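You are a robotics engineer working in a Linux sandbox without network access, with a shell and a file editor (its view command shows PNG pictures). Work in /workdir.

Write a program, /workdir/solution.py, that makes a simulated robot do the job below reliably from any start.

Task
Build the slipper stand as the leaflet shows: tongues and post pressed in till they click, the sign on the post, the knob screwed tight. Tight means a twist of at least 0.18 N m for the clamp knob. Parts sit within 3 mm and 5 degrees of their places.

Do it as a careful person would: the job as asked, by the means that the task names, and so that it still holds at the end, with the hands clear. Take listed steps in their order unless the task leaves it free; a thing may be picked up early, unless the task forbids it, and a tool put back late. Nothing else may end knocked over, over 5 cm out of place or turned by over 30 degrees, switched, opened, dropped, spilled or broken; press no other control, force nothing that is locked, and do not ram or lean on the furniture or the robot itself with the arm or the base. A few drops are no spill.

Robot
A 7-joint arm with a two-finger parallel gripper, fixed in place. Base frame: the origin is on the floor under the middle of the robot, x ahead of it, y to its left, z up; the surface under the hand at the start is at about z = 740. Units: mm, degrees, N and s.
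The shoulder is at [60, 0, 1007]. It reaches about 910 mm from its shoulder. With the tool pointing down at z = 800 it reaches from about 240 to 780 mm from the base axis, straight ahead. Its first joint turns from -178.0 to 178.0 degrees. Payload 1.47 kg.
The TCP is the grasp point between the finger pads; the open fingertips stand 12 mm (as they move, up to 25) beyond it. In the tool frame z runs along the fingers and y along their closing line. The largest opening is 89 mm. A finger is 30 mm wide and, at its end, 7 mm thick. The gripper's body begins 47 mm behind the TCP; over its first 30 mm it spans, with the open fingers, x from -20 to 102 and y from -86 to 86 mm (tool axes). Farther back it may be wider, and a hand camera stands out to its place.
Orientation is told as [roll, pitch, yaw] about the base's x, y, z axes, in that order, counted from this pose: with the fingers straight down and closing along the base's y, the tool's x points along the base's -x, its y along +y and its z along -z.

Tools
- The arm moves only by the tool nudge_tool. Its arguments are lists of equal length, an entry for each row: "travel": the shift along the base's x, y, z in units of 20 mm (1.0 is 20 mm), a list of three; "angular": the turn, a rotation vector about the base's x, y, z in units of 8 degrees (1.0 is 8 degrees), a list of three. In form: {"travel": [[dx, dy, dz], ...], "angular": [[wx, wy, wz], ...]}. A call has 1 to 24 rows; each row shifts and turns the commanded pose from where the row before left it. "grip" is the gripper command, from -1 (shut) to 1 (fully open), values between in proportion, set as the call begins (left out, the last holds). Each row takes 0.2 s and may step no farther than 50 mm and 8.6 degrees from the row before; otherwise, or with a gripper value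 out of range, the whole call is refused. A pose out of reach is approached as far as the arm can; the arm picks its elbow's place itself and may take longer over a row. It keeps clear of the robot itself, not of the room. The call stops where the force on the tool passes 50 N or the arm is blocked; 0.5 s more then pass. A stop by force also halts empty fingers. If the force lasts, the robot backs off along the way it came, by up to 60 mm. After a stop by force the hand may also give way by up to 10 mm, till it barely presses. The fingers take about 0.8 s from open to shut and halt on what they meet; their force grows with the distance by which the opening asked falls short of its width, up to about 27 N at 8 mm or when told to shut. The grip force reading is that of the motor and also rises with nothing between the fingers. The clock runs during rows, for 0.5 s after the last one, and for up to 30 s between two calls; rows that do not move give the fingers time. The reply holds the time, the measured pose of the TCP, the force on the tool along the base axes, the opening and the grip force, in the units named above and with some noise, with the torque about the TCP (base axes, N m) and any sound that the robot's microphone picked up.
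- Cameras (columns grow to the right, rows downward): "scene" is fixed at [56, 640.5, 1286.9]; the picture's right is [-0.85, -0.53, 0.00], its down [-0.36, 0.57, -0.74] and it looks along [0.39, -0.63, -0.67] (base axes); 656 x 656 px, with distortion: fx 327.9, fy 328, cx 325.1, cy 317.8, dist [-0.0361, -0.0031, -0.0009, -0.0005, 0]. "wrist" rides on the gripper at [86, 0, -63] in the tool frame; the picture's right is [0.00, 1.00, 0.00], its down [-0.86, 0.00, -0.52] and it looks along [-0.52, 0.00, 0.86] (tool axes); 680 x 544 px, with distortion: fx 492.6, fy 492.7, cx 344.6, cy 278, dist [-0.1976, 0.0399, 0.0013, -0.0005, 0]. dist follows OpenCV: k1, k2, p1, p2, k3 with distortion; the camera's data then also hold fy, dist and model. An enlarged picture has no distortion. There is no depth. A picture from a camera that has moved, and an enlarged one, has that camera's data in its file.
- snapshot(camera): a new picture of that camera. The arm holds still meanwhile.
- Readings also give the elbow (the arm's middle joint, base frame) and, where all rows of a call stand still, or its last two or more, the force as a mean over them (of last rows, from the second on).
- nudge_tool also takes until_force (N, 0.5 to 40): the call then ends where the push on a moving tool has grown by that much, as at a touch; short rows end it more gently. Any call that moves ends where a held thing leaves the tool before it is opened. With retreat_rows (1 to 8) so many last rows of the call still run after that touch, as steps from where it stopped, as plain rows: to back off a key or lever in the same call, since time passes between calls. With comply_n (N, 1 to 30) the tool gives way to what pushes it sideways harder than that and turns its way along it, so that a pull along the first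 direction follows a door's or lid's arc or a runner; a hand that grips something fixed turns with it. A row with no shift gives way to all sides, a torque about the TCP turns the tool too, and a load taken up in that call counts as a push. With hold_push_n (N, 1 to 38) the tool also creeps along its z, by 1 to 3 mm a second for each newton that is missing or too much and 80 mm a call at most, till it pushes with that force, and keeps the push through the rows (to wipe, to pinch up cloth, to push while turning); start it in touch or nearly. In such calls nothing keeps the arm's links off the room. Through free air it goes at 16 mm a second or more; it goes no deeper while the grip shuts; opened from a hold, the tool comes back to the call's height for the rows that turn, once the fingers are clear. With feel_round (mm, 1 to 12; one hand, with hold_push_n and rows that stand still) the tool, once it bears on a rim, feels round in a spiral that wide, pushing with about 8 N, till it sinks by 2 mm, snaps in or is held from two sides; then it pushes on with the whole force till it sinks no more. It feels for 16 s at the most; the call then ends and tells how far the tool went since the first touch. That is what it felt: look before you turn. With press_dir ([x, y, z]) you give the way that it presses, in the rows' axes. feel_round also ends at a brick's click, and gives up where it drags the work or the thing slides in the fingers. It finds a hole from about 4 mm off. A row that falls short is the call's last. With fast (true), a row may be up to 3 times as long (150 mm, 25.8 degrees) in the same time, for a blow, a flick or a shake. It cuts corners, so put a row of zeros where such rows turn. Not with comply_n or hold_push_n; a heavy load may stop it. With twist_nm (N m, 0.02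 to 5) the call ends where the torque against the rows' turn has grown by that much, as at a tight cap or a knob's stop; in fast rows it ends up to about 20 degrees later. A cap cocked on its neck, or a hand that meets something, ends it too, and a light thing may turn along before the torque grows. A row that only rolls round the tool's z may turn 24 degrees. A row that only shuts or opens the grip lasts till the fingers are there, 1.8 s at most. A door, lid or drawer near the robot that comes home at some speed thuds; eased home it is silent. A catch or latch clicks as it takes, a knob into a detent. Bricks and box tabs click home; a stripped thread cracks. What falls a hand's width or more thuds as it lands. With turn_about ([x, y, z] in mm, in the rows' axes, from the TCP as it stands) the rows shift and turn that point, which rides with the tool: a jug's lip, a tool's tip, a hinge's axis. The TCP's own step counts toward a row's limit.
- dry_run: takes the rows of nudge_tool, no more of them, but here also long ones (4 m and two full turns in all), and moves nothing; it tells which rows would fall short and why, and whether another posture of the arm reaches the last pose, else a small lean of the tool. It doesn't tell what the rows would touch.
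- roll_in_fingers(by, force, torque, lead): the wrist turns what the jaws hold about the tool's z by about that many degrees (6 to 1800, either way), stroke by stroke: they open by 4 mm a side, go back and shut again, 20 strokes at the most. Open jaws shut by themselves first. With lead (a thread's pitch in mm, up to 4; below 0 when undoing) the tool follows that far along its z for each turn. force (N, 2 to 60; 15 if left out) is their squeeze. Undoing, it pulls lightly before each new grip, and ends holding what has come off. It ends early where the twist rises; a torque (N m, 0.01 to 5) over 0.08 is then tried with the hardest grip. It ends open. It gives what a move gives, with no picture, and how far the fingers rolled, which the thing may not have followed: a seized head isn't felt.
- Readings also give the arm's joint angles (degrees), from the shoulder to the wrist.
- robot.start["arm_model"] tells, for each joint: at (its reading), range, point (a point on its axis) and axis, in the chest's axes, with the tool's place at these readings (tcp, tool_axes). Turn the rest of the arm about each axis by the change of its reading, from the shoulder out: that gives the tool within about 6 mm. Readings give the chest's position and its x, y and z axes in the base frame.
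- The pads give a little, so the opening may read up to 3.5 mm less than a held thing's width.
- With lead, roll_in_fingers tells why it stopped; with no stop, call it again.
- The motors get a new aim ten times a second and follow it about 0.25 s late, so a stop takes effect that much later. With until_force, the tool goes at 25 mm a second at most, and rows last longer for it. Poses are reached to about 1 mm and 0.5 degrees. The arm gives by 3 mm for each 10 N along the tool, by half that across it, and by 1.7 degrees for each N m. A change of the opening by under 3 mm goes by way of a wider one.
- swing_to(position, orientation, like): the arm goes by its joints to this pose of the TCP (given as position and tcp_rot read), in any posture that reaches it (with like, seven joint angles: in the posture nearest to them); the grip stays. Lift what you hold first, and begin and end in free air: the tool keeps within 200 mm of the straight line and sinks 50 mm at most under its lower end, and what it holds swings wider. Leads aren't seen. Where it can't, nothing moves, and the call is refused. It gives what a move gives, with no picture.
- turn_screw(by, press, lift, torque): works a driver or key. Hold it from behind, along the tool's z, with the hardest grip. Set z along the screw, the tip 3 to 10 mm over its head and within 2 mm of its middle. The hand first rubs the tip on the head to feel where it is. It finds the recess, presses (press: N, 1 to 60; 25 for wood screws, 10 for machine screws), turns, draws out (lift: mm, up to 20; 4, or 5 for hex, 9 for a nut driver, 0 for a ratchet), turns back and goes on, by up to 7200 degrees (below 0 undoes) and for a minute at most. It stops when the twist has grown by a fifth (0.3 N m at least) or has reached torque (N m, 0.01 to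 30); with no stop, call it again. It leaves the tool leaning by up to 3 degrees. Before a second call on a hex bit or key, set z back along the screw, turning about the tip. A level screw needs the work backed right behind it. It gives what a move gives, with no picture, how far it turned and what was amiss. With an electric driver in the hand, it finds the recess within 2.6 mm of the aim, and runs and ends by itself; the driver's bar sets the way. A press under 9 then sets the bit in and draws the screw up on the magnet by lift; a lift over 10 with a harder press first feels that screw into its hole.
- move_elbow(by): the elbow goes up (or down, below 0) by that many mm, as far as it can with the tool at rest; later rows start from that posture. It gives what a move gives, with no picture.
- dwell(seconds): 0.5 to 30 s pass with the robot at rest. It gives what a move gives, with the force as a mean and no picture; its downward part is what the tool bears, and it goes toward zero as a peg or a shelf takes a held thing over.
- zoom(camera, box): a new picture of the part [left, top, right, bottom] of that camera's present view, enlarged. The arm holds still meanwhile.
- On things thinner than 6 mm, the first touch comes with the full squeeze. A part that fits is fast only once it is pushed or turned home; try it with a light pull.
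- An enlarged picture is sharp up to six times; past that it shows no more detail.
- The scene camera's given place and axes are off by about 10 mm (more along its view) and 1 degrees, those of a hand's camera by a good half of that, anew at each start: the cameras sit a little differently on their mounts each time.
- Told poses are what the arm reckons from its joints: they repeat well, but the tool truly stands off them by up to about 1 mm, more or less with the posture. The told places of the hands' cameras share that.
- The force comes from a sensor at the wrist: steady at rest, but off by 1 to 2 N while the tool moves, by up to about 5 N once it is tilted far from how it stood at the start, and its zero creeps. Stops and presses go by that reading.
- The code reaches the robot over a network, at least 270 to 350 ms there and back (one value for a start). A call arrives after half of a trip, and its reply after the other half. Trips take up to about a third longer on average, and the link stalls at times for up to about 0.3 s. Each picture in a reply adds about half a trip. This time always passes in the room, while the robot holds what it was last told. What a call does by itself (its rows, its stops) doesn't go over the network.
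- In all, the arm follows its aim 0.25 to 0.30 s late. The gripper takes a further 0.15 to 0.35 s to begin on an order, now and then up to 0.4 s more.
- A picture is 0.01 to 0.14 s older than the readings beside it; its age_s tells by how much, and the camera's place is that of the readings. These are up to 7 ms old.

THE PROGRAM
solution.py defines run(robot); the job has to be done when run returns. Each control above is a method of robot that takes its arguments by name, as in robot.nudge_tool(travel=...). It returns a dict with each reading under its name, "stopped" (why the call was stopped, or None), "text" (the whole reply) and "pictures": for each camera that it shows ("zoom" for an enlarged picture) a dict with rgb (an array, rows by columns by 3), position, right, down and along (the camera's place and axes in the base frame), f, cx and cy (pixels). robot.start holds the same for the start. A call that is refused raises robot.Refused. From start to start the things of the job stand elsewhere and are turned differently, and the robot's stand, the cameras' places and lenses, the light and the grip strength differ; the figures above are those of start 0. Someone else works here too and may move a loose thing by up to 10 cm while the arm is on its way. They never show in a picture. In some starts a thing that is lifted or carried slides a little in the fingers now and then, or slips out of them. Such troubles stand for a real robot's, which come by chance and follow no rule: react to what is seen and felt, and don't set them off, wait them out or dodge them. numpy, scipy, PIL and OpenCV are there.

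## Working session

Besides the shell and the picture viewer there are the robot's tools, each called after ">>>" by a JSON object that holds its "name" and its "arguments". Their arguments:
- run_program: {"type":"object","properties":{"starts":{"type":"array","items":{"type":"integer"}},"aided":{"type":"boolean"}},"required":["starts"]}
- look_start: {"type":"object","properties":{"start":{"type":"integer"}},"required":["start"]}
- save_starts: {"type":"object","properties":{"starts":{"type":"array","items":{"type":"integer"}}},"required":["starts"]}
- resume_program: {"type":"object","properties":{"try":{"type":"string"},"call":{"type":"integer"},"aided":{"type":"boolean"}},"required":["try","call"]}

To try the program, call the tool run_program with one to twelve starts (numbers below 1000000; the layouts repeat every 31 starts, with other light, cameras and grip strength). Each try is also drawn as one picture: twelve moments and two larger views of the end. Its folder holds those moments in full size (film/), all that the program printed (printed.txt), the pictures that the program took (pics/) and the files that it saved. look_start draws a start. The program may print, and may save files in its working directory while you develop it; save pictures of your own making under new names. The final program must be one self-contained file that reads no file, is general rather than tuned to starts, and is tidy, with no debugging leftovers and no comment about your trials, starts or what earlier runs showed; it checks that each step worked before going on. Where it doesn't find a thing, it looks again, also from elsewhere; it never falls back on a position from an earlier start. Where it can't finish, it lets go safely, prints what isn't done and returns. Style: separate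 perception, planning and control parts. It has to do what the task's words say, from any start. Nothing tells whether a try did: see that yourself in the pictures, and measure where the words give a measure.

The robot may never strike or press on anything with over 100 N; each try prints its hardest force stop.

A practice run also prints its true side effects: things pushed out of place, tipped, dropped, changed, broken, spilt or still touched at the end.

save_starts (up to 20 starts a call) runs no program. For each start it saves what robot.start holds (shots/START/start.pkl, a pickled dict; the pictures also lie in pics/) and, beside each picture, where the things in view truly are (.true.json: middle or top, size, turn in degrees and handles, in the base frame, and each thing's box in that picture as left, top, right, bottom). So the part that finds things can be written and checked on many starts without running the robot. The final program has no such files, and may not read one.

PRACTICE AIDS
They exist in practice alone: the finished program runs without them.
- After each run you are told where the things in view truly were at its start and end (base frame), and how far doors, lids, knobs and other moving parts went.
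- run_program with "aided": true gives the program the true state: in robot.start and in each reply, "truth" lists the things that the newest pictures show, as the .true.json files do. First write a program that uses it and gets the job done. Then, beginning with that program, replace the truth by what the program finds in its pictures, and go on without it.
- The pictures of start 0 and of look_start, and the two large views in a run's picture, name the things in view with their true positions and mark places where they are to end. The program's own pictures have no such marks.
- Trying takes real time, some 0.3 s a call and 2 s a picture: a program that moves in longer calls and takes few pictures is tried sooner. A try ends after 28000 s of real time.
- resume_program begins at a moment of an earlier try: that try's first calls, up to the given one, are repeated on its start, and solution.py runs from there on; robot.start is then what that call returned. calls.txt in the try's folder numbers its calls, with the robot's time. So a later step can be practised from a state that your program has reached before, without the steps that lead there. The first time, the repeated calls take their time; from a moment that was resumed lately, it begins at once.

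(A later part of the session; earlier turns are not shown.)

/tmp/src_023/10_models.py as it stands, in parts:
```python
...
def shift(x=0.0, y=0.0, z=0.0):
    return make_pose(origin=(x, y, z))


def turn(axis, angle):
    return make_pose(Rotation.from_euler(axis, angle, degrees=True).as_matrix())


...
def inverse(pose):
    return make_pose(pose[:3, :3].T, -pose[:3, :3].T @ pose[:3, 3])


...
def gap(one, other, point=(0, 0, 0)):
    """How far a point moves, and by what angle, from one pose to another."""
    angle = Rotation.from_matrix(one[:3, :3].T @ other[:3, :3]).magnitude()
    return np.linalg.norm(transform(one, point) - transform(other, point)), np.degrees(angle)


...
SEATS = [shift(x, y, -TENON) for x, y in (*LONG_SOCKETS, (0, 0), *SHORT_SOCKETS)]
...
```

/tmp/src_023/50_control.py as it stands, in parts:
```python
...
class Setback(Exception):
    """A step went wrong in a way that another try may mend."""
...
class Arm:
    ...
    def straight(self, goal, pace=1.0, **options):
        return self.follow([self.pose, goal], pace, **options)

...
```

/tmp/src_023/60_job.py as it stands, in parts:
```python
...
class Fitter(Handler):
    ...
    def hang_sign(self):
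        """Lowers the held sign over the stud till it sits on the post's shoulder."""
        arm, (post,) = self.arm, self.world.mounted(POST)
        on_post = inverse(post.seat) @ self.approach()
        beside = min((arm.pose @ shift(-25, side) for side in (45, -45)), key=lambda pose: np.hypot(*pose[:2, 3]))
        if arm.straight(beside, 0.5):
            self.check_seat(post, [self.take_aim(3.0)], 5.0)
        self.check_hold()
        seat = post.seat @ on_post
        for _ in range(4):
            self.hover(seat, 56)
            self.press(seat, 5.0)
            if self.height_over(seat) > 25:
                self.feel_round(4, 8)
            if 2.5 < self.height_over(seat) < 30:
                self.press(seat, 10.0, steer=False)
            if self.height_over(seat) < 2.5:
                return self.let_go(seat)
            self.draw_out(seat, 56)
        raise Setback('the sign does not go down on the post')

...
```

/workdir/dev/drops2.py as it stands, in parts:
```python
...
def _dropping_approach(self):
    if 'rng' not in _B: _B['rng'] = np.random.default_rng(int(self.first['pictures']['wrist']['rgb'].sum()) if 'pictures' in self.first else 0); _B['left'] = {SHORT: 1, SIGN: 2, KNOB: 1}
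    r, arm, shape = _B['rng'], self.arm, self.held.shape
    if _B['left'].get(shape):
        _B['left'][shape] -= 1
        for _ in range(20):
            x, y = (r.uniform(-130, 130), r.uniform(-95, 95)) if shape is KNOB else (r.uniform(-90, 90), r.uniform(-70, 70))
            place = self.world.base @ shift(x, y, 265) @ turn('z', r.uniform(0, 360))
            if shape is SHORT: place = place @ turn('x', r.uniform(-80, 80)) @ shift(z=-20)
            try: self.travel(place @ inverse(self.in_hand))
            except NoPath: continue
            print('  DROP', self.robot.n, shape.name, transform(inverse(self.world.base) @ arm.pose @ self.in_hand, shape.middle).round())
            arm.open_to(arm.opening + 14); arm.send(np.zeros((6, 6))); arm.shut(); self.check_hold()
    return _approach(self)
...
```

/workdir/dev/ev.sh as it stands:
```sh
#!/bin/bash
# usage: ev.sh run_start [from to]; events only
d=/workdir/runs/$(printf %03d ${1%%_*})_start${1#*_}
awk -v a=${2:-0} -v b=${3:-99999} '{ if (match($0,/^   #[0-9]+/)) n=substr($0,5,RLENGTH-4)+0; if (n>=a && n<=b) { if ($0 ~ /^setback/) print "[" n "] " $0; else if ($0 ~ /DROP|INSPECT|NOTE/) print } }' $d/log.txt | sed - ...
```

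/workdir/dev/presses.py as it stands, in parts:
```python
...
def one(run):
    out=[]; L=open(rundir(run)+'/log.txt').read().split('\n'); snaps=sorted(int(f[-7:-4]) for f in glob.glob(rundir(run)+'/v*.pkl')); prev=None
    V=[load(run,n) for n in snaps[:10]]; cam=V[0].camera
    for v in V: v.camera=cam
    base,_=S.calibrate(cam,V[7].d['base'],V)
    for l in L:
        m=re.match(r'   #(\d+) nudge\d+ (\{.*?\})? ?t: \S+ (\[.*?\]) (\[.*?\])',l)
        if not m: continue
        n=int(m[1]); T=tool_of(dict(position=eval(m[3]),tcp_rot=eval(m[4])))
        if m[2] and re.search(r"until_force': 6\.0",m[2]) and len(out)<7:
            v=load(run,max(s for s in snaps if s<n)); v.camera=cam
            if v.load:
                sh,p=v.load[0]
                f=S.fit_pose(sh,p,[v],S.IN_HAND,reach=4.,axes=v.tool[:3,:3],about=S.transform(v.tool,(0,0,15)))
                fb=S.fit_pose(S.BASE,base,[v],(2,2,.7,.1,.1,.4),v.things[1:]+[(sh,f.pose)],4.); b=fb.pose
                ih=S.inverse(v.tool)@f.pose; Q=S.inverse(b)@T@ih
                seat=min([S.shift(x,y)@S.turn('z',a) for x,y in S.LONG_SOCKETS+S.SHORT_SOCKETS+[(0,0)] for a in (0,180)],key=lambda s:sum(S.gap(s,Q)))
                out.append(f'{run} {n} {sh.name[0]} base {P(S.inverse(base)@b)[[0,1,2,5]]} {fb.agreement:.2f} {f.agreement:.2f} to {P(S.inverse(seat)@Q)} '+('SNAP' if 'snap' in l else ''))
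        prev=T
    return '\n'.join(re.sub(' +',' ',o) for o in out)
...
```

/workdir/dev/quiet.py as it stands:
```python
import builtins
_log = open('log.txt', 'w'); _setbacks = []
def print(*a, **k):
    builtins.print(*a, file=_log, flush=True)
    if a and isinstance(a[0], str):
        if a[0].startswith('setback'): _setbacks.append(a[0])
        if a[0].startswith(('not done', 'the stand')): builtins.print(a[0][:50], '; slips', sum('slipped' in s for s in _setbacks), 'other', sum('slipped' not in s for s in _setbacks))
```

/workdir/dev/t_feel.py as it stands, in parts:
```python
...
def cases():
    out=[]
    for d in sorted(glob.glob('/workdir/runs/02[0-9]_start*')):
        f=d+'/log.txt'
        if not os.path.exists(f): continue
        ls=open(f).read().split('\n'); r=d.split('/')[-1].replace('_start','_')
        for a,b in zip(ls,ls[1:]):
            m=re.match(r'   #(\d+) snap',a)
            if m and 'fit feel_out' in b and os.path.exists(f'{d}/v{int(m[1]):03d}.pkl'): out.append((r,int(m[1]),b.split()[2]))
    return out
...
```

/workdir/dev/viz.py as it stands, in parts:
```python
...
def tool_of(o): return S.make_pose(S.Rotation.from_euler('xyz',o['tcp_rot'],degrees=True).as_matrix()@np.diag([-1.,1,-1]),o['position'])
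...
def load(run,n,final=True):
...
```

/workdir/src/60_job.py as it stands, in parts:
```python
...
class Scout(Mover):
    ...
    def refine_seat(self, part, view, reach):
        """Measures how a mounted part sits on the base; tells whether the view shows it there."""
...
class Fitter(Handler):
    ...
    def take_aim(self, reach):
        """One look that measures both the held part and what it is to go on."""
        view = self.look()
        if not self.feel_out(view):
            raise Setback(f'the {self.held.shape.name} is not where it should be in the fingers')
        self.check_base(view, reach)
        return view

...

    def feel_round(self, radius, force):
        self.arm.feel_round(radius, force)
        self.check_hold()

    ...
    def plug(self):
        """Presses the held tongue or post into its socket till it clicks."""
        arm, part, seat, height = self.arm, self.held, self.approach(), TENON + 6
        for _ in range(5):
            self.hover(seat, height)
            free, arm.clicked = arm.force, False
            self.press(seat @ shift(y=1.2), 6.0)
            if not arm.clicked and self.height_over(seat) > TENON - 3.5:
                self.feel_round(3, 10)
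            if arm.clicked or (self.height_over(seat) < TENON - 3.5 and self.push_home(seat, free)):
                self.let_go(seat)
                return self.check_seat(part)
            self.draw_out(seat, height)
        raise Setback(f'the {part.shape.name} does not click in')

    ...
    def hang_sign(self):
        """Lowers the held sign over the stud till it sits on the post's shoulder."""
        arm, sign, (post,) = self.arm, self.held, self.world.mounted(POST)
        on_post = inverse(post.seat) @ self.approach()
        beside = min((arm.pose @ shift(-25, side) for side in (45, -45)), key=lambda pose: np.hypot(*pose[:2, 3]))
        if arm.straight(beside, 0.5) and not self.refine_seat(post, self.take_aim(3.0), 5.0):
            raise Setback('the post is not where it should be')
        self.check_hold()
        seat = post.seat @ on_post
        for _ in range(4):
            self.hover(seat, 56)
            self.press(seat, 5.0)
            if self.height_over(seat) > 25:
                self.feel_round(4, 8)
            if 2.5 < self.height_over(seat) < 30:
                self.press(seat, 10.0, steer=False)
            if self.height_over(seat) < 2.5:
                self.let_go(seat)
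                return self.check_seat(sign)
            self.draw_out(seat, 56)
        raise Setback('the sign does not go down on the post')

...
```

```bash
cd /workdir/dev; cat > presses2.py <<'E'
from viz import *
import re
def one(d):
    run=d.split('/')[-1].replace('_start','_'); out=[]; L=open(d+'/log.txt').read().split('\n'); snaps=sorted(int(f.split('/v')[-1][:-4]) for f in glob.glob(d+'/v*.pkl')); cur=None
    for l in L:
        m=re.match(r'   #(\d+) nudge\d+ (\{.*?\})? ?t: \S+ (\[.*?\]) (\[.*?\])',l)
        if not m: continue
        n=int(m[1]); T=tool_of(dict(position=eval(m[3]),tcp_rot=eval(m[4])))
        if m[2] and "until_force': 6.0" in m[2]:
            nxt=min(s for s in snaps if s>n); e=pickle.load(open(f'{d}/v{max(s for s in snaps if s<n):03d}.pkl','rb'))
            e2=pickle.load(open(f'{d}/s{max(int(f.split("/s")[-1][:-4]) for f in glob.glob(d+"/s*.pkl") if int(f.split("/s")[-1][:-4])<n):03d}.pkl','rb'))
            cur=dict(name=e['held'],ih=e['in_hand'],base=e['base'],T0=T,steps='P',run=run,n=n)
        elif cur and m[2] and 'feel_round' in m[2]: cur['steps']+='F'
        elif cur and m[2] and "13.0" in m[2]: cur['steps']+='H'
        if cur and 'snap' in l.split('heard')[-1] and 'heard' in l:
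            Q0,Q1=(S.inverse(cur['base'])@t@cur['ih'] for t in (cur['T0'],T))
            seat=min([s@S.turn('z',a) for s in S.SEATS[:5] for a in (0,180)],key=lambda s:sum(S.gap(s,Q1)))
            out.append((run,cur['n'],cur['name'][0],cur['steps'],(S.inverse(seat)@Q0)[:3,3].round(1),(S.inverse(seat)@Q1)[:3,3].round(1))); cur=None
    return out
R=sum((one(d) for d in sorted(glob.glob(f'/workdir/runs/{sys.argv[1]}_start*'))),[])
for k in 'lps':
    for r in R:
        if r[2]==k: print(*r)
E
python3 presses2.py 029 | sed 's/  */ /g'
```

```text
029_1012 63 l PF [-0.3 0.8 13.9] [-0.3 3.2 -0.6]
029_1012 145 l PF [-0.1 1.2 12.7] [-0.1 1.2 -0.1]
029_1013 65 l PH [ 0. 1.9 -0.3] [ 0.2 2.2 -1.2]
029_1013 111 l PH [ 0.9 1. -0.6] [ 1.1 1.5 -1.4]
029_1014 66 l P [ 0. 1.5 -0.7] [ 0. 1.5 -0.7]
029_1014 107 l PH [-0.6 0.8 0.7] [-0.7 2.7 -0.2]
029_1015 63 l PH [-0.3 0.7 0.2] [-0.1 1.1 -0.7]
029_1015 104 l P [-1.3 1.8 -0.8] [-1.3 1.8 -0.8]
029_1016 107 l PF [-0.1 1.6 13.1] [-0.5 3.2 -1. ]
029_1016 279 l PF [-0.1 1. 14. ] [-0.3 4.1 -0.3]
029_1017 64 l PF [-0.2 1.6 14.3] [-0. 5.4 -0. ]
029_1017 105 l PF [-0.6 2.7 12.6] [-0.6 2.6 -1.6]
029_1018 70 l PH [-0.5 0.9 1. ] [-0.2 3.4 -0.1]
029_1018 116 l PF [-1.2 2.1 14.2] [-1.3 4.9 -0.5]
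029_1019 66 l P [-0.5 1.6 -1. ] [-0.5 1.6 -1. ]
029_1019 149 l P [ 0. 2.3 -0.9] [ 0. 2.3 -0.9]
029_1012 174 p PH [-0.4 1. 0.6] [-1.1 -0.4 -0.2]
029_1013 140 p PH [ 0. 0.3 -0.4] [-0.3 -0.8 -1.4]
029_1014 137 p PF [ 0.7 1.2 14.5] [ 0.2 1.7 -0.1]
029_1015 149 p PH [-0.2 1.1 0.4] [-0.5 2.8 -0.6]
029_1016 321 p P [ 0. 1.5 -0.2] [ 0. 1.5 -0.2]
029_1017 315 p P [-1.3 -1. 0.1] [-1.3 -1. 0.1]
029_1018 165 p P [-0.5 1.5 -0.3] [-0.5 1.5 -0.3]
029_1019 191 p PH [-0.3 1.8 -0.1] [-0.1 1. -1.1]
029_1012 215 s PF [-1.4 0.8 14.2] [-0.9 1.8 0.4]
029_1012 262 s PF [ 0. 1.5 14. ] [ 0.1 2.2 -0.7]
029_1013 178 s PF [-0.1 1.5 13.5] [-0.3 2.6 -0.3]
029_1013 226 s P [-0.3 1.2 -0.5] [-0.3 1.2 -0.5]
029_1014 183 s P [ 0.2 1.8 -0.2] [ 0.2 1.8 -0.2]
029_1014 229 s PF [-1.4 0.9 14.3] [-1.1 2.8 0.3]
029_1015 192 s P [-0.2 1.9 -0.5] [-0.2 1.9 -0.5]
029_1015 275 s P [-0.2 1.9 -0.7] [-0.2 1.9 -0.7]
029_1016 359 s PF [ 0.3 1.1 13.9] [-0.1 3.5 -0.2]
029_1016 441 s PF [-0.2 0.5 14.3] [-0. 2.6 0.3]
029_1017 364 s PF [-0.2 0.1 16.8] [-0.2 1.9 2. ]
029_1017 411 s P [-0.6 1.2 -0.1] [-0.6 1.2 -0.1]
029_1018 210 s P [-0.7 2.2 -0.5] [-0.7 2.2 -0.5]
029_1018 255 s PF [ 0.4 2.8 14.7] [ 0.5 4.3 -0.3]
029_1019 231 s PF [-0.5 1.6 13.7] [-0.3 3.8 -0.4]
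029_1019 313 s P [ 0.3 1.9 -0.5] [ 0.3 1.9 -0.5]
```

```bash
cd /workdir; python3 - <<'E'
p='src/60_job.py'; s=open(p).read()
s=s.replace('''        if arm.straight(beside, 0.5) and not self.refine_seat(post, self.take_aim(3.0), 5.0):
            raise Setback('the post is not where it should be')
''','''        if arm.straight(beside, 0.5):
            self.refine_seat(post, self.take_aim(3.0), 5.0)
''')
s=s.replace("shift(y=1.2)","shift(y=1.6)")
open(p,'w').write(s)
E
sed -i 's/{SHORT: 1, SIGN: 2, KNOB: 1}/{KNOB: 1}/' dev/drops2.py; ./build.sh dev/hooks.py dev/drops2.py dev/quiet.py
```

```text
(no output)
```

>>> {"name": "run_program", "arguments": {"starts": [1023,1026,1032,1035,1038,1041,1044,1047], "aided": true}}

```text
start 1023: the program ran to its end; ended at 1023 s after 397 calls; force stops 0; side effects: none; picture: runs/030_start1023/film.png
truly, at the start (base frame, mm): slipper stand base middle [685.0, 95.0, 753.0], turned -82.0 degrees; slipper sign middle [476.0, -49.0, 758.0], turned 147.0 degrees; short tongue middle [680.0, -199.0, 746.0], turned -79.0 degrees; short tongue middle [703.0, 280.0, 746.0], turned -92.0 degrees; long tongue middle [626.0, 367.0, 746.0], turned -77.0 degrees; long tongue middle [715.0, -101.0, 746.0], turned -97.0 degrees; stand post middle [812.0, 107.0, 749.0], turned 179.0 degrees; clamp knob middle [498.0, 245.0, 754.0], turned -51.0 degrees; small nine tile middle [550.0, 455.0, 749.0], turned -78.0 degrees; small zero tile middle [550.0, 530.0, 749.0], turned -155.0 degrees; small two tile middle [625.0, 455.0, 749.0], turned -65.0 degrees; small six tile middle [625.0, 530.0, 749.0], turned -105.0 degrees; small seven tile middle [550.0, 600.0, 749.0], turned -70.0 degrees
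truly, at the end (base frame, mm): slipper stand base middle [685.0, 96.0, 753.0], turned -83.0 degrees; slipper sign middle [686.0, 95.0, 974.0], turned 97.0 degrees; short tongue middle [652.0, 25.0, 815.0], turned -83.0 degrees; short tongue middle [635.0, 156.0, 815.0], turned -83.0 degrees; long tongue middle [719.0, 166.0, 840.0], turned -83.0 degrees; long tongue middle [735.0, 35.0, 840.0], turned -83.0 degrees; stand post middle [685.0, 96.0, 876.0], turned -83.0 degrees; clamp knob middle [685.0, 96.0, 1006.0], turned -55.0 degrees
the stand is built ; slips 1 other 0

start 1026: the program ran to its end; ended at 1754 s after 823 calls; force stops 0; side effects: stand knob on the floor; picture: runs/030_start1026/film.png
truly, at the start (base frame, mm): slipper stand base middle [645.0, 89.0, 753.0], turned -93.0 degrees; slipper sign middle [461.0, 39.0, 758.0], turned -60.0 degrees; short tongue middle [691.0, -225.0, 746.0], turned -60.0 degrees; short tongue middle [695.0, 269.0, 746.0], turned -83.0 degrees; long tongue middle [736.0, 378.0, 746.0], turned -108.0 degrees; long tongue middle [676.0, -91.0, 746.0], turned -96.0 degrees; stand post middle [755.0, 89.0, 749.0], turned -180.0 degrees; clamp knob middle [506.0, 285.0, 754.0], turned 62.0 degrees; small nine tile middle [500.0, 455.0, 749.0], turned -78.0 degrees; small two tile middle [575.0, 455.0, 749.0], turned -65.0 degrees; small zero tile middle [500.0, 530.0, 749.0], turned -155.0 degrees; small six tile middle [575.0, 530.0, 749.0], turned -105.0 degrees
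truly, at the end (base frame, mm): slipper stand base middle [645.0, 89.0, 753.0], turned -93.0 degrees; slipper sign middle [646.0, 89.0, 974.0], turned -93.0 degrees; short tongue middle [607.0, 157.0, 815.0], turned -94.0 degrees; short tongue middle [600.0, 26.0, 815.0], turned -94.0 degrees; long tongue middle [684.0, 21.0, 840.0], turned -93.0 degrees; long tongue middle [691.0, 153.0, 840.0], turned -94.0 degrees; stand post middle [645.0, 89.0, 876.0], turned -94.0 degrees; clamp knob middle [-217.0, -376.0, 15.0], turned 102.0 degrees
not done: mounting the knob, tightening the knob ; slips 1 other 9

start 1032: the program ran to its end; ended at 1035 s after 399 calls; force stops 0; side effects: none; picture: runs/030_start1032/film.png
truly, at the start (base frame, mm): slipper stand base middle [436.0, -59.0, 753.0], turned -62.0 degrees; slipper sign middle [623.0, -114.0, 758.0], turned -114.0 degrees; short tongue middle [549.0, -371.0, 746.0], turned -97.0 degrees; short tongue middle [669.0, 60.0, 746.0], turned -86.0 degrees; long tongue middle [700.0, 162.0, 746.0], turned -73.0 degrees; long tongue middle [618.0, -278.0, 746.0], turned -76.0 degrees; stand post middle [755.0, -111.0, 749.0], turned 180.0 degrees; clamp knob middle [379.0, 157.0, 754.0], turned 14.0 degrees; slipper stand leaflet middle [882.0, -354.0, 873.0], turned -90.0 degrees
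truly, at the end (base frame, mm): slipper stand base middle [436.0, -59.0, 753.0], turned -62.0 degrees; short tongue middle [430.0, -136.0, 815.0], turned -64.0 degrees; short tongue middle [368.0, -20.0, 815.0], turned -64.0 degrees; long tongue middle [443.0, 19.0, 840.0], turned 118.0 degrees; long tongue middle [504.0, -97.0, 840.0], turned 118.0 degrees; stand post middle [436.0, -59.0, 876.0], turned 118.0 degrees; small nine tile middle [500.0, 255.0, 749.0], turned -78.0 degrees; small zero tile middle [500.0, 330.0, 749.0], turned -155.0 degrees; small seven tile middle [500.0, 400.0, 749.0], turned -70.0 degrees; small two tile middle [575.0, 255.0, 749.0], turned -65.0 degrees; small six tile middle [575.0, 330.0, 749.0], turned -105.0 degrees
the stand is built ; slips 1 other 1

start 1035: the program ran to its end; ended at 1064 s after 406 calls; force stops 0; side effects: none; picture: runs/030_start1035/film.png
truly, at the start (base frame, mm): slipper stand base middle [456.0, 10.0, 753.0], turned -117.0 degrees; slipper sign middle [598.0, -336.0, 758.0], turned -90.0 degrees; short tongue middle [733.0, -343.0, 746.0], turned -110.0 degrees; short tongue middle [674.0, 110.0, 746.0], turned -111.0 degrees; long tongue middle [712.0, 204.0, 746.0], turned -94.0 degrees; long tongue middle [720.0, -245.0, 746.0], turned -90.0 degrees; stand post middle [715.0, -84.0, 749.0], turned 155.0 degrees; clamp knob middle [712.0, 285.0, 754.0], turned -17.0 degrees; small nine tile middle [550.0, 305.0, 749.0], turned -78.0 degrees; small zero tile middle [550.0, 380.0, 749.0], turned -155.0 degrees; small seven tile middle [550.0, 450.0, 749.0], turned -70.0 degrees; small two tile middle [625.0, 305.0, 749.0], turned -65.0 degrees; small six tile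 middle [625.0, 380.0, 749.0], turned -105.0 degrees; small one tile middle [625.0, 450.0, 749.0], turned -98.0 degrees
truly, at the end (base frame, mm): slipper stand base middle [456.0, 10.0, 753.0], turned -117.0 degrees; slipper sign middle [456.0, 10.0, 974.0], turned -118.0 degrees; short tongue middle [389.0, -30.0, 815.0], turned -118.0 degrees; short tongue middle [449.0, 87.0, 815.0], turned -118.0 degrees; long tongue middle [464.0, -68.0, 840.0], turned 63.0 degrees; long tongue middle [523.0, 49.0, 840.0], turned 63.0 degrees; stand post middle [456.0, 10.0, 876.0], turned 63.0 degrees; clamp knob middle [456.0, 10.0, 1006.0], turned 52.0 degrees
the stand is built ; slips 1 other 1

start 1038: the program ran to its end; ended at 1321 s after 626 calls; force stops 0; side effects: none; picture: runs/030_start1038/film.png
truly, at the start (base frame, mm): slipper stand base middle [503.0, 20.0, 753.0], turned 3.0 degrees; slipper sign middle [481.0, -304.0, 758.0], turned 113.0 degrees; short tongue middle [621.0, -291.0, 746.0], turned -100.0 degrees; short tongue middle [731.0, 183.0, 746.0], turned -86.0 degrees; long tongue middle [574.0, 267.0, 746.0], turned -86.0 degrees; long tongue middle [685.0, -195.0, 746.0], turned -88.0 degrees; stand post middle [729.0, -3.0, 749.0], turned -180.0 degrees; clamp knob middle [497.0, -181.0, 754.0], turned 160.0 degrees; small nine tile middle [500.0, 355.0, 749.0], turned -78.0 degrees; small two tile middle [575.0, 355.0, 749.0], turned -65.0 degrees; small zero tile middle [500.0, 430.0, 749.0], turned -155.0 degrees; small six tile middle [575.0, 430.0, 749.0], turned -105.0 degrees
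truly, at the end (base frame, mm): slipper stand base middle [503.0, 20.0, 753.0], turned 3.0 degrees; slipper sign middle [503.0, 20.0, 974.0], turned -176.0 degrees; short tongue middle [571.0, -18.0, 815.0], turned 4.0 degrees; short tongue middle [439.0, -25.0, 815.0], turned 4.0 degrees; long tongue middle [566.0, 66.0, 840.0], turned -177.0 degrees; long tongue middle [434.0, 59.0, 840.0], turned 4.0 degrees; stand post middle [503.0, 20.0, 876.0], turned 3.0 degrees; clamp knob middle [470.0, -7.0, 780.0], turned 135.0 degrees
not done: mounting the knob, tightening the knob ; slips 1 other 9

start 1041: the program ran to its end; ended at 1827 s after 767 calls; force stops 0; side effects: none; picture: runs/030_start1041/film.png
truly, at the start (base frame, mm): slipper stand base middle [555.0, 25.0, 753.0], turned -174.0 degrees; slipper sign middle [487.0, -188.0, 758.0], turned 134.0 degrees; short tongue middle [668.0, -313.0, 746.0], turned -95.0 degrees; short tongue middle [755.0, 164.0, 746.0], turned -79.0 degrees; long tongue middle [661.0, 253.0, 746.0], turned -82.0 degrees; long tongue middle [678.0, -213.0, 746.0], turned -90.0 degrees; stand post middle [741.0, -27.0, 749.0], turned -179.0 degrees; clamp knob middle [468.0, 157.0, 754.0], turned 97.0 degrees
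truly, at the end (base frame, mm): slipper stand base middle [555.0, 25.0, 753.0], turned -174.0 degrees; slipper sign middle [555.0, 25.0, 974.0], turned -173.0 degrees; short tongue middle [616.0, 74.0, 815.0], turned -175.0 degrees; short tongue middle [485.0, 59.0, 815.0], turned -174.0 degrees; long tongue middle [494.0, -24.0, 840.0], turned -174.0 degrees; long tongue middle [625.0, -10.0, 840.0], turned 6.0 degrees; stand post middle [555.0, 25.0, 876.0], turned -174.0 degrees; clamp knob middle [555.0, 25.0, 1006.0], turned 10.0 degrees
the stand is built ; slips 1 other 6

start 1044: the program ran to its end; ended at 1632 s after 654 calls; force stops 0; side effects: none; picture: runs/030_start1044/film.png
truly, at the start (base frame, mm): slipper stand base middle [546.0, -29.0, 753.0], turned 7.0 degrees; slipper sign middle [436.0, -233.0, 758.0], turned 59.0 degrees; short tongue middle [632.0, -292.0, 746.0], turned -65.0 degrees; short tongue middle [590.0, 115.0, 746.0], turned -93.0 degrees; long tongue middle [631.0, 268.0, 746.0], turned -92.0 degrees; long tongue middle [655.0, -188.0, 746.0], turned -94.0 degrees; stand post middle [747.0, 1.0, 749.0], turned -179.0 degrees; clamp knob middle [477.0, 158.0, 754.0], turned -70.0 degrees; slipper stand leaflet middle [883.0, -291.0, 873.0], turned -90.0 degrees
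truly, at the end (base frame, mm): slipper stand base middle [546.0, -29.0, 753.0], turned 7.0 degrees; slipper sign middle [546.0, -29.0, 974.0], turned 8.0 degrees; short tongue middle [617.0, -62.0, 815.0], turned 8.0 degrees; short tongue middle [486.0, -79.0, 815.0], turned 7.0 degrees; long tongue middle [475.0, 4.0, 840.0], turned -173.0 degrees; long tongue middle [606.0, 21.0, 840.0], turned 8.0 degrees; stand post middle [546.0, -29.0, 876.0], turned 8.0 degrees; small nine tile middle [500.0, 355.0, 749.0], turned -78.0 degrees; small zero tile middle [500.0, 430.0, 749.0], turned -155.0 degrees; small two tile middle [575.0, 355.0, 749.0], turned -65.0 degrees
the stand is built ; slips 7 other 1

start 1047: the program ran to its end; ended at 2038 s after 984 calls; force stops 0; side effects: stand knob on the floor; picture: runs/030_start1047/film.png
truly, at the start (base frame, mm): slipper stand base middle [456.0, -49.0, 753.0], turned -166.0 degrees; slipper sign middle [673.0, 24.0, 758.0], turned -86.0 degrees; short tongue middle [713.0, -257.0, 746.0], turned -97.0 degrees; short tongue middle [637.0, 161.0, 746.0], turned -111.0 degrees; long tongue middle [625.0, 329.0, 746.0], turned -94.0 degrees; long tongue middle [702.0, -161.0, 746.0], turned -94.0 degrees; stand post middle [782.0, 51.0, 749.0], turned -171.0 degrees; small nine tile middle [550.0, 405.0, 749.0], turned -78.0 degrees; small zero tile middle [550.0, 480.0, 749.0], turned -155.0 degrees; small seven tile middle [550.0, 550.0, 749.0], turned -70.0 degrees; small two tile middle [625.0, 405.0, 749.0], turned -65.0 degrees; small six tile middle [625.0, 480.0, 749.0], turned -105.0 degrees; small one tile middle [625.0, 550.0, 749.0], turned -98.0 degrees
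truly, at the end (base frame, mm): slipper stand base middle [456.0, -49.0, 753.0], turned -166.0 degrees; slipper sign middle [457.0, -49.0, 974.0], turned -165.0 degrees; short tongue middle [382.0, -24.0, 815.0], turned -167.0 degrees; short tongue middle [510.0, 8.0, 815.0], turned -167.0 degrees; long tongue middle [403.0, -106.0, 840.0], turned 15.0 degrees; long tongue middle [531.0, -74.0, 840.0], turned 15.0 degrees; stand post middle [456.0, -49.0, 876.0], turned -166.0 degrees; clamp knob middle [318.0, 330.0, 14.0], turned -152.0 degrees; small nine tile middle [550.0, 405.0, 749.0], turned -78.0 degrees
not done: mounting the knob, tightening the knob ; slips 1 other 10
```

```bash
cd /workdir && cat build.sh && ls && ls src dev && wc -l src/* && ls runs | tail -40
```

```text
#!/bin/bash
cd /workdir; python3 - "$@" <<'PY'
import glob,sys
parts=[open(f).read().strip('\n') for f in sorted(glob.glob('src/*.py'))+sys.argv[1:]]
open('solution.py','w').write('\n\n\n'.join(parts)+'\n')
PY
build.sh
dev
log.txt
pics
runs
shots
solution.py
src
start0
dev:
cal0.py
cam0.py
cases.py
col.py
drops.py
drops2.py
ev.sh
exp_common.py
feas.py
hooks.py
kin.py
lib0.py
log.sh
log.txt
maps.py
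meas.py
mj.py
mount6.npy
presses.py
presses2.py
quiet.py
r1.py
run_a.py
run_b.py
run_c.py
run_exp1.py
sign_face.py
slips.py
src_before_recovery
st.py
t_base.py
t_cal.py
t_dbg.py
t_detect.py
t_fall.py
t_feel.py
t_feel2.py
t_ik.py
t_insp.py
t_kmap.py
t_one.py
t_plan.py
t_prof.py
t_q.py
t_reach.py
t_sd.py
t_seat.py
t_seq.py
t_set.py
t_set2.py
t_show.py
t_show2.py
t_st.py
t_stroke.py
t_surv.py
t_sv.py
t_sw.py
t_sw2.py
tile.py
v.py
viz.py
x_drag.py
x_swing.py
z.py

src:
10_models.py
20_perception.py
30_world.py
40_planning.py
50_control.py
60_job.py
   255 src/10_models.py
   591 src/20_perception.py
   155 src/30_world.py
   575 src/40_planning.py
   122 src/50_control.py
   645 src/60_job.py
  2343 total
023_start199
023_start209
023_start215
024_start186
025_start1000
025_start1001
025_start1002
025_start1003
025_start1004
025_start1005
025_start1006
025_start1007
025_start1008
025_start1009
025_start1010
025_start1011
026_start1010
027_start1020
027_start1023
027_start1026
027_start1029
027_start1032
027_start1035
028_start1023
029_start1012
029_start1013
029_start1014
029_start1015
029_start1016
029_start1017
029_start1018
029_start1019
030_start1023
030_start1026
030_start1032
030_start1035
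030_start1038
030_start1041
030_start1044
030_start1047
```

```bash
cd /workdir && dev/ev.sh 30_1041 | cut -c1-220 | head -120
```

```text
[148] the short is no longer where it was
 I 178 short True at [ 619 -333 747.] true ([619, -332, 746], 90, 1.2) tilt 90 up [-0 1 0.]
 DROP 304 knob [-29 -48 279.]
[308] the knob slipped
 I 342 knob True at [586 57 781.] true ([586, 58, 781], 96, 0.7) tilt 90 up [ 0.5 0.87 -0 ]
 stroke 0.9s (NOTE stroke, knob, drag, array([-28., 10., 0.]), 70, np.float64(9.1))
 I 369 knob False at [558 67 781.] true ([582, 61, 781], 96, 24.9) tilt
[369] no knob is to be seen
 I 399 knob False at [585 60 779.] true ([582, 61, 781], 96, 3.7) tilt
 I 448 knob True at [583 61 781.] true ([582, 61, 781], 96, 1.3) tilt 90 up [0.5 0.87 0 ]
 stroke 1.0s (NOTE stroke, knob, drag, array([-29., 7., 0.]), 70, np.float64(9.8))
 I 469 knob True at [579 62 781.] true ([578, 64, 781], 96, 1.7) tilt 90 up [ 0.5 0.87 -0 ]
 stroke 1.9s (NOTE stroke, knob, drag, array([-12., 59., 0.]), 70, np.float64(-0.3))
 I 492 knob False at [566 121 781.] true ([558, 76, 780], 74, 46.0) tilt
[492] no knob is to be seen
 I 520 knob False at [559 72 778.] true ([558, 76, 780], 74, 4.3) tilt
 I 568 knob False at [562 74 779.] true ([558, 76, 780], 74, 4.5) tilt
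[568] no knob is to be seen
 I 594 knob False at [559 74 779.] true ([558, 76, 780], 74, 2.3) tilt
 I 642 knob False at [562 74 779.] true ([558, 76, 780], 74, 4.3) tilt
[642] no knob is to be seen
 I 669 knob False at [557 69 783.] true ([558, 76, 780], 74, 7.1) tilt
[669] no knob is to be seen
 I 696 knob True at [558 74 779.] true ([558, 76, 780], 74, 2.3) tilt 74 up [0.93 0.23 0.28]
```

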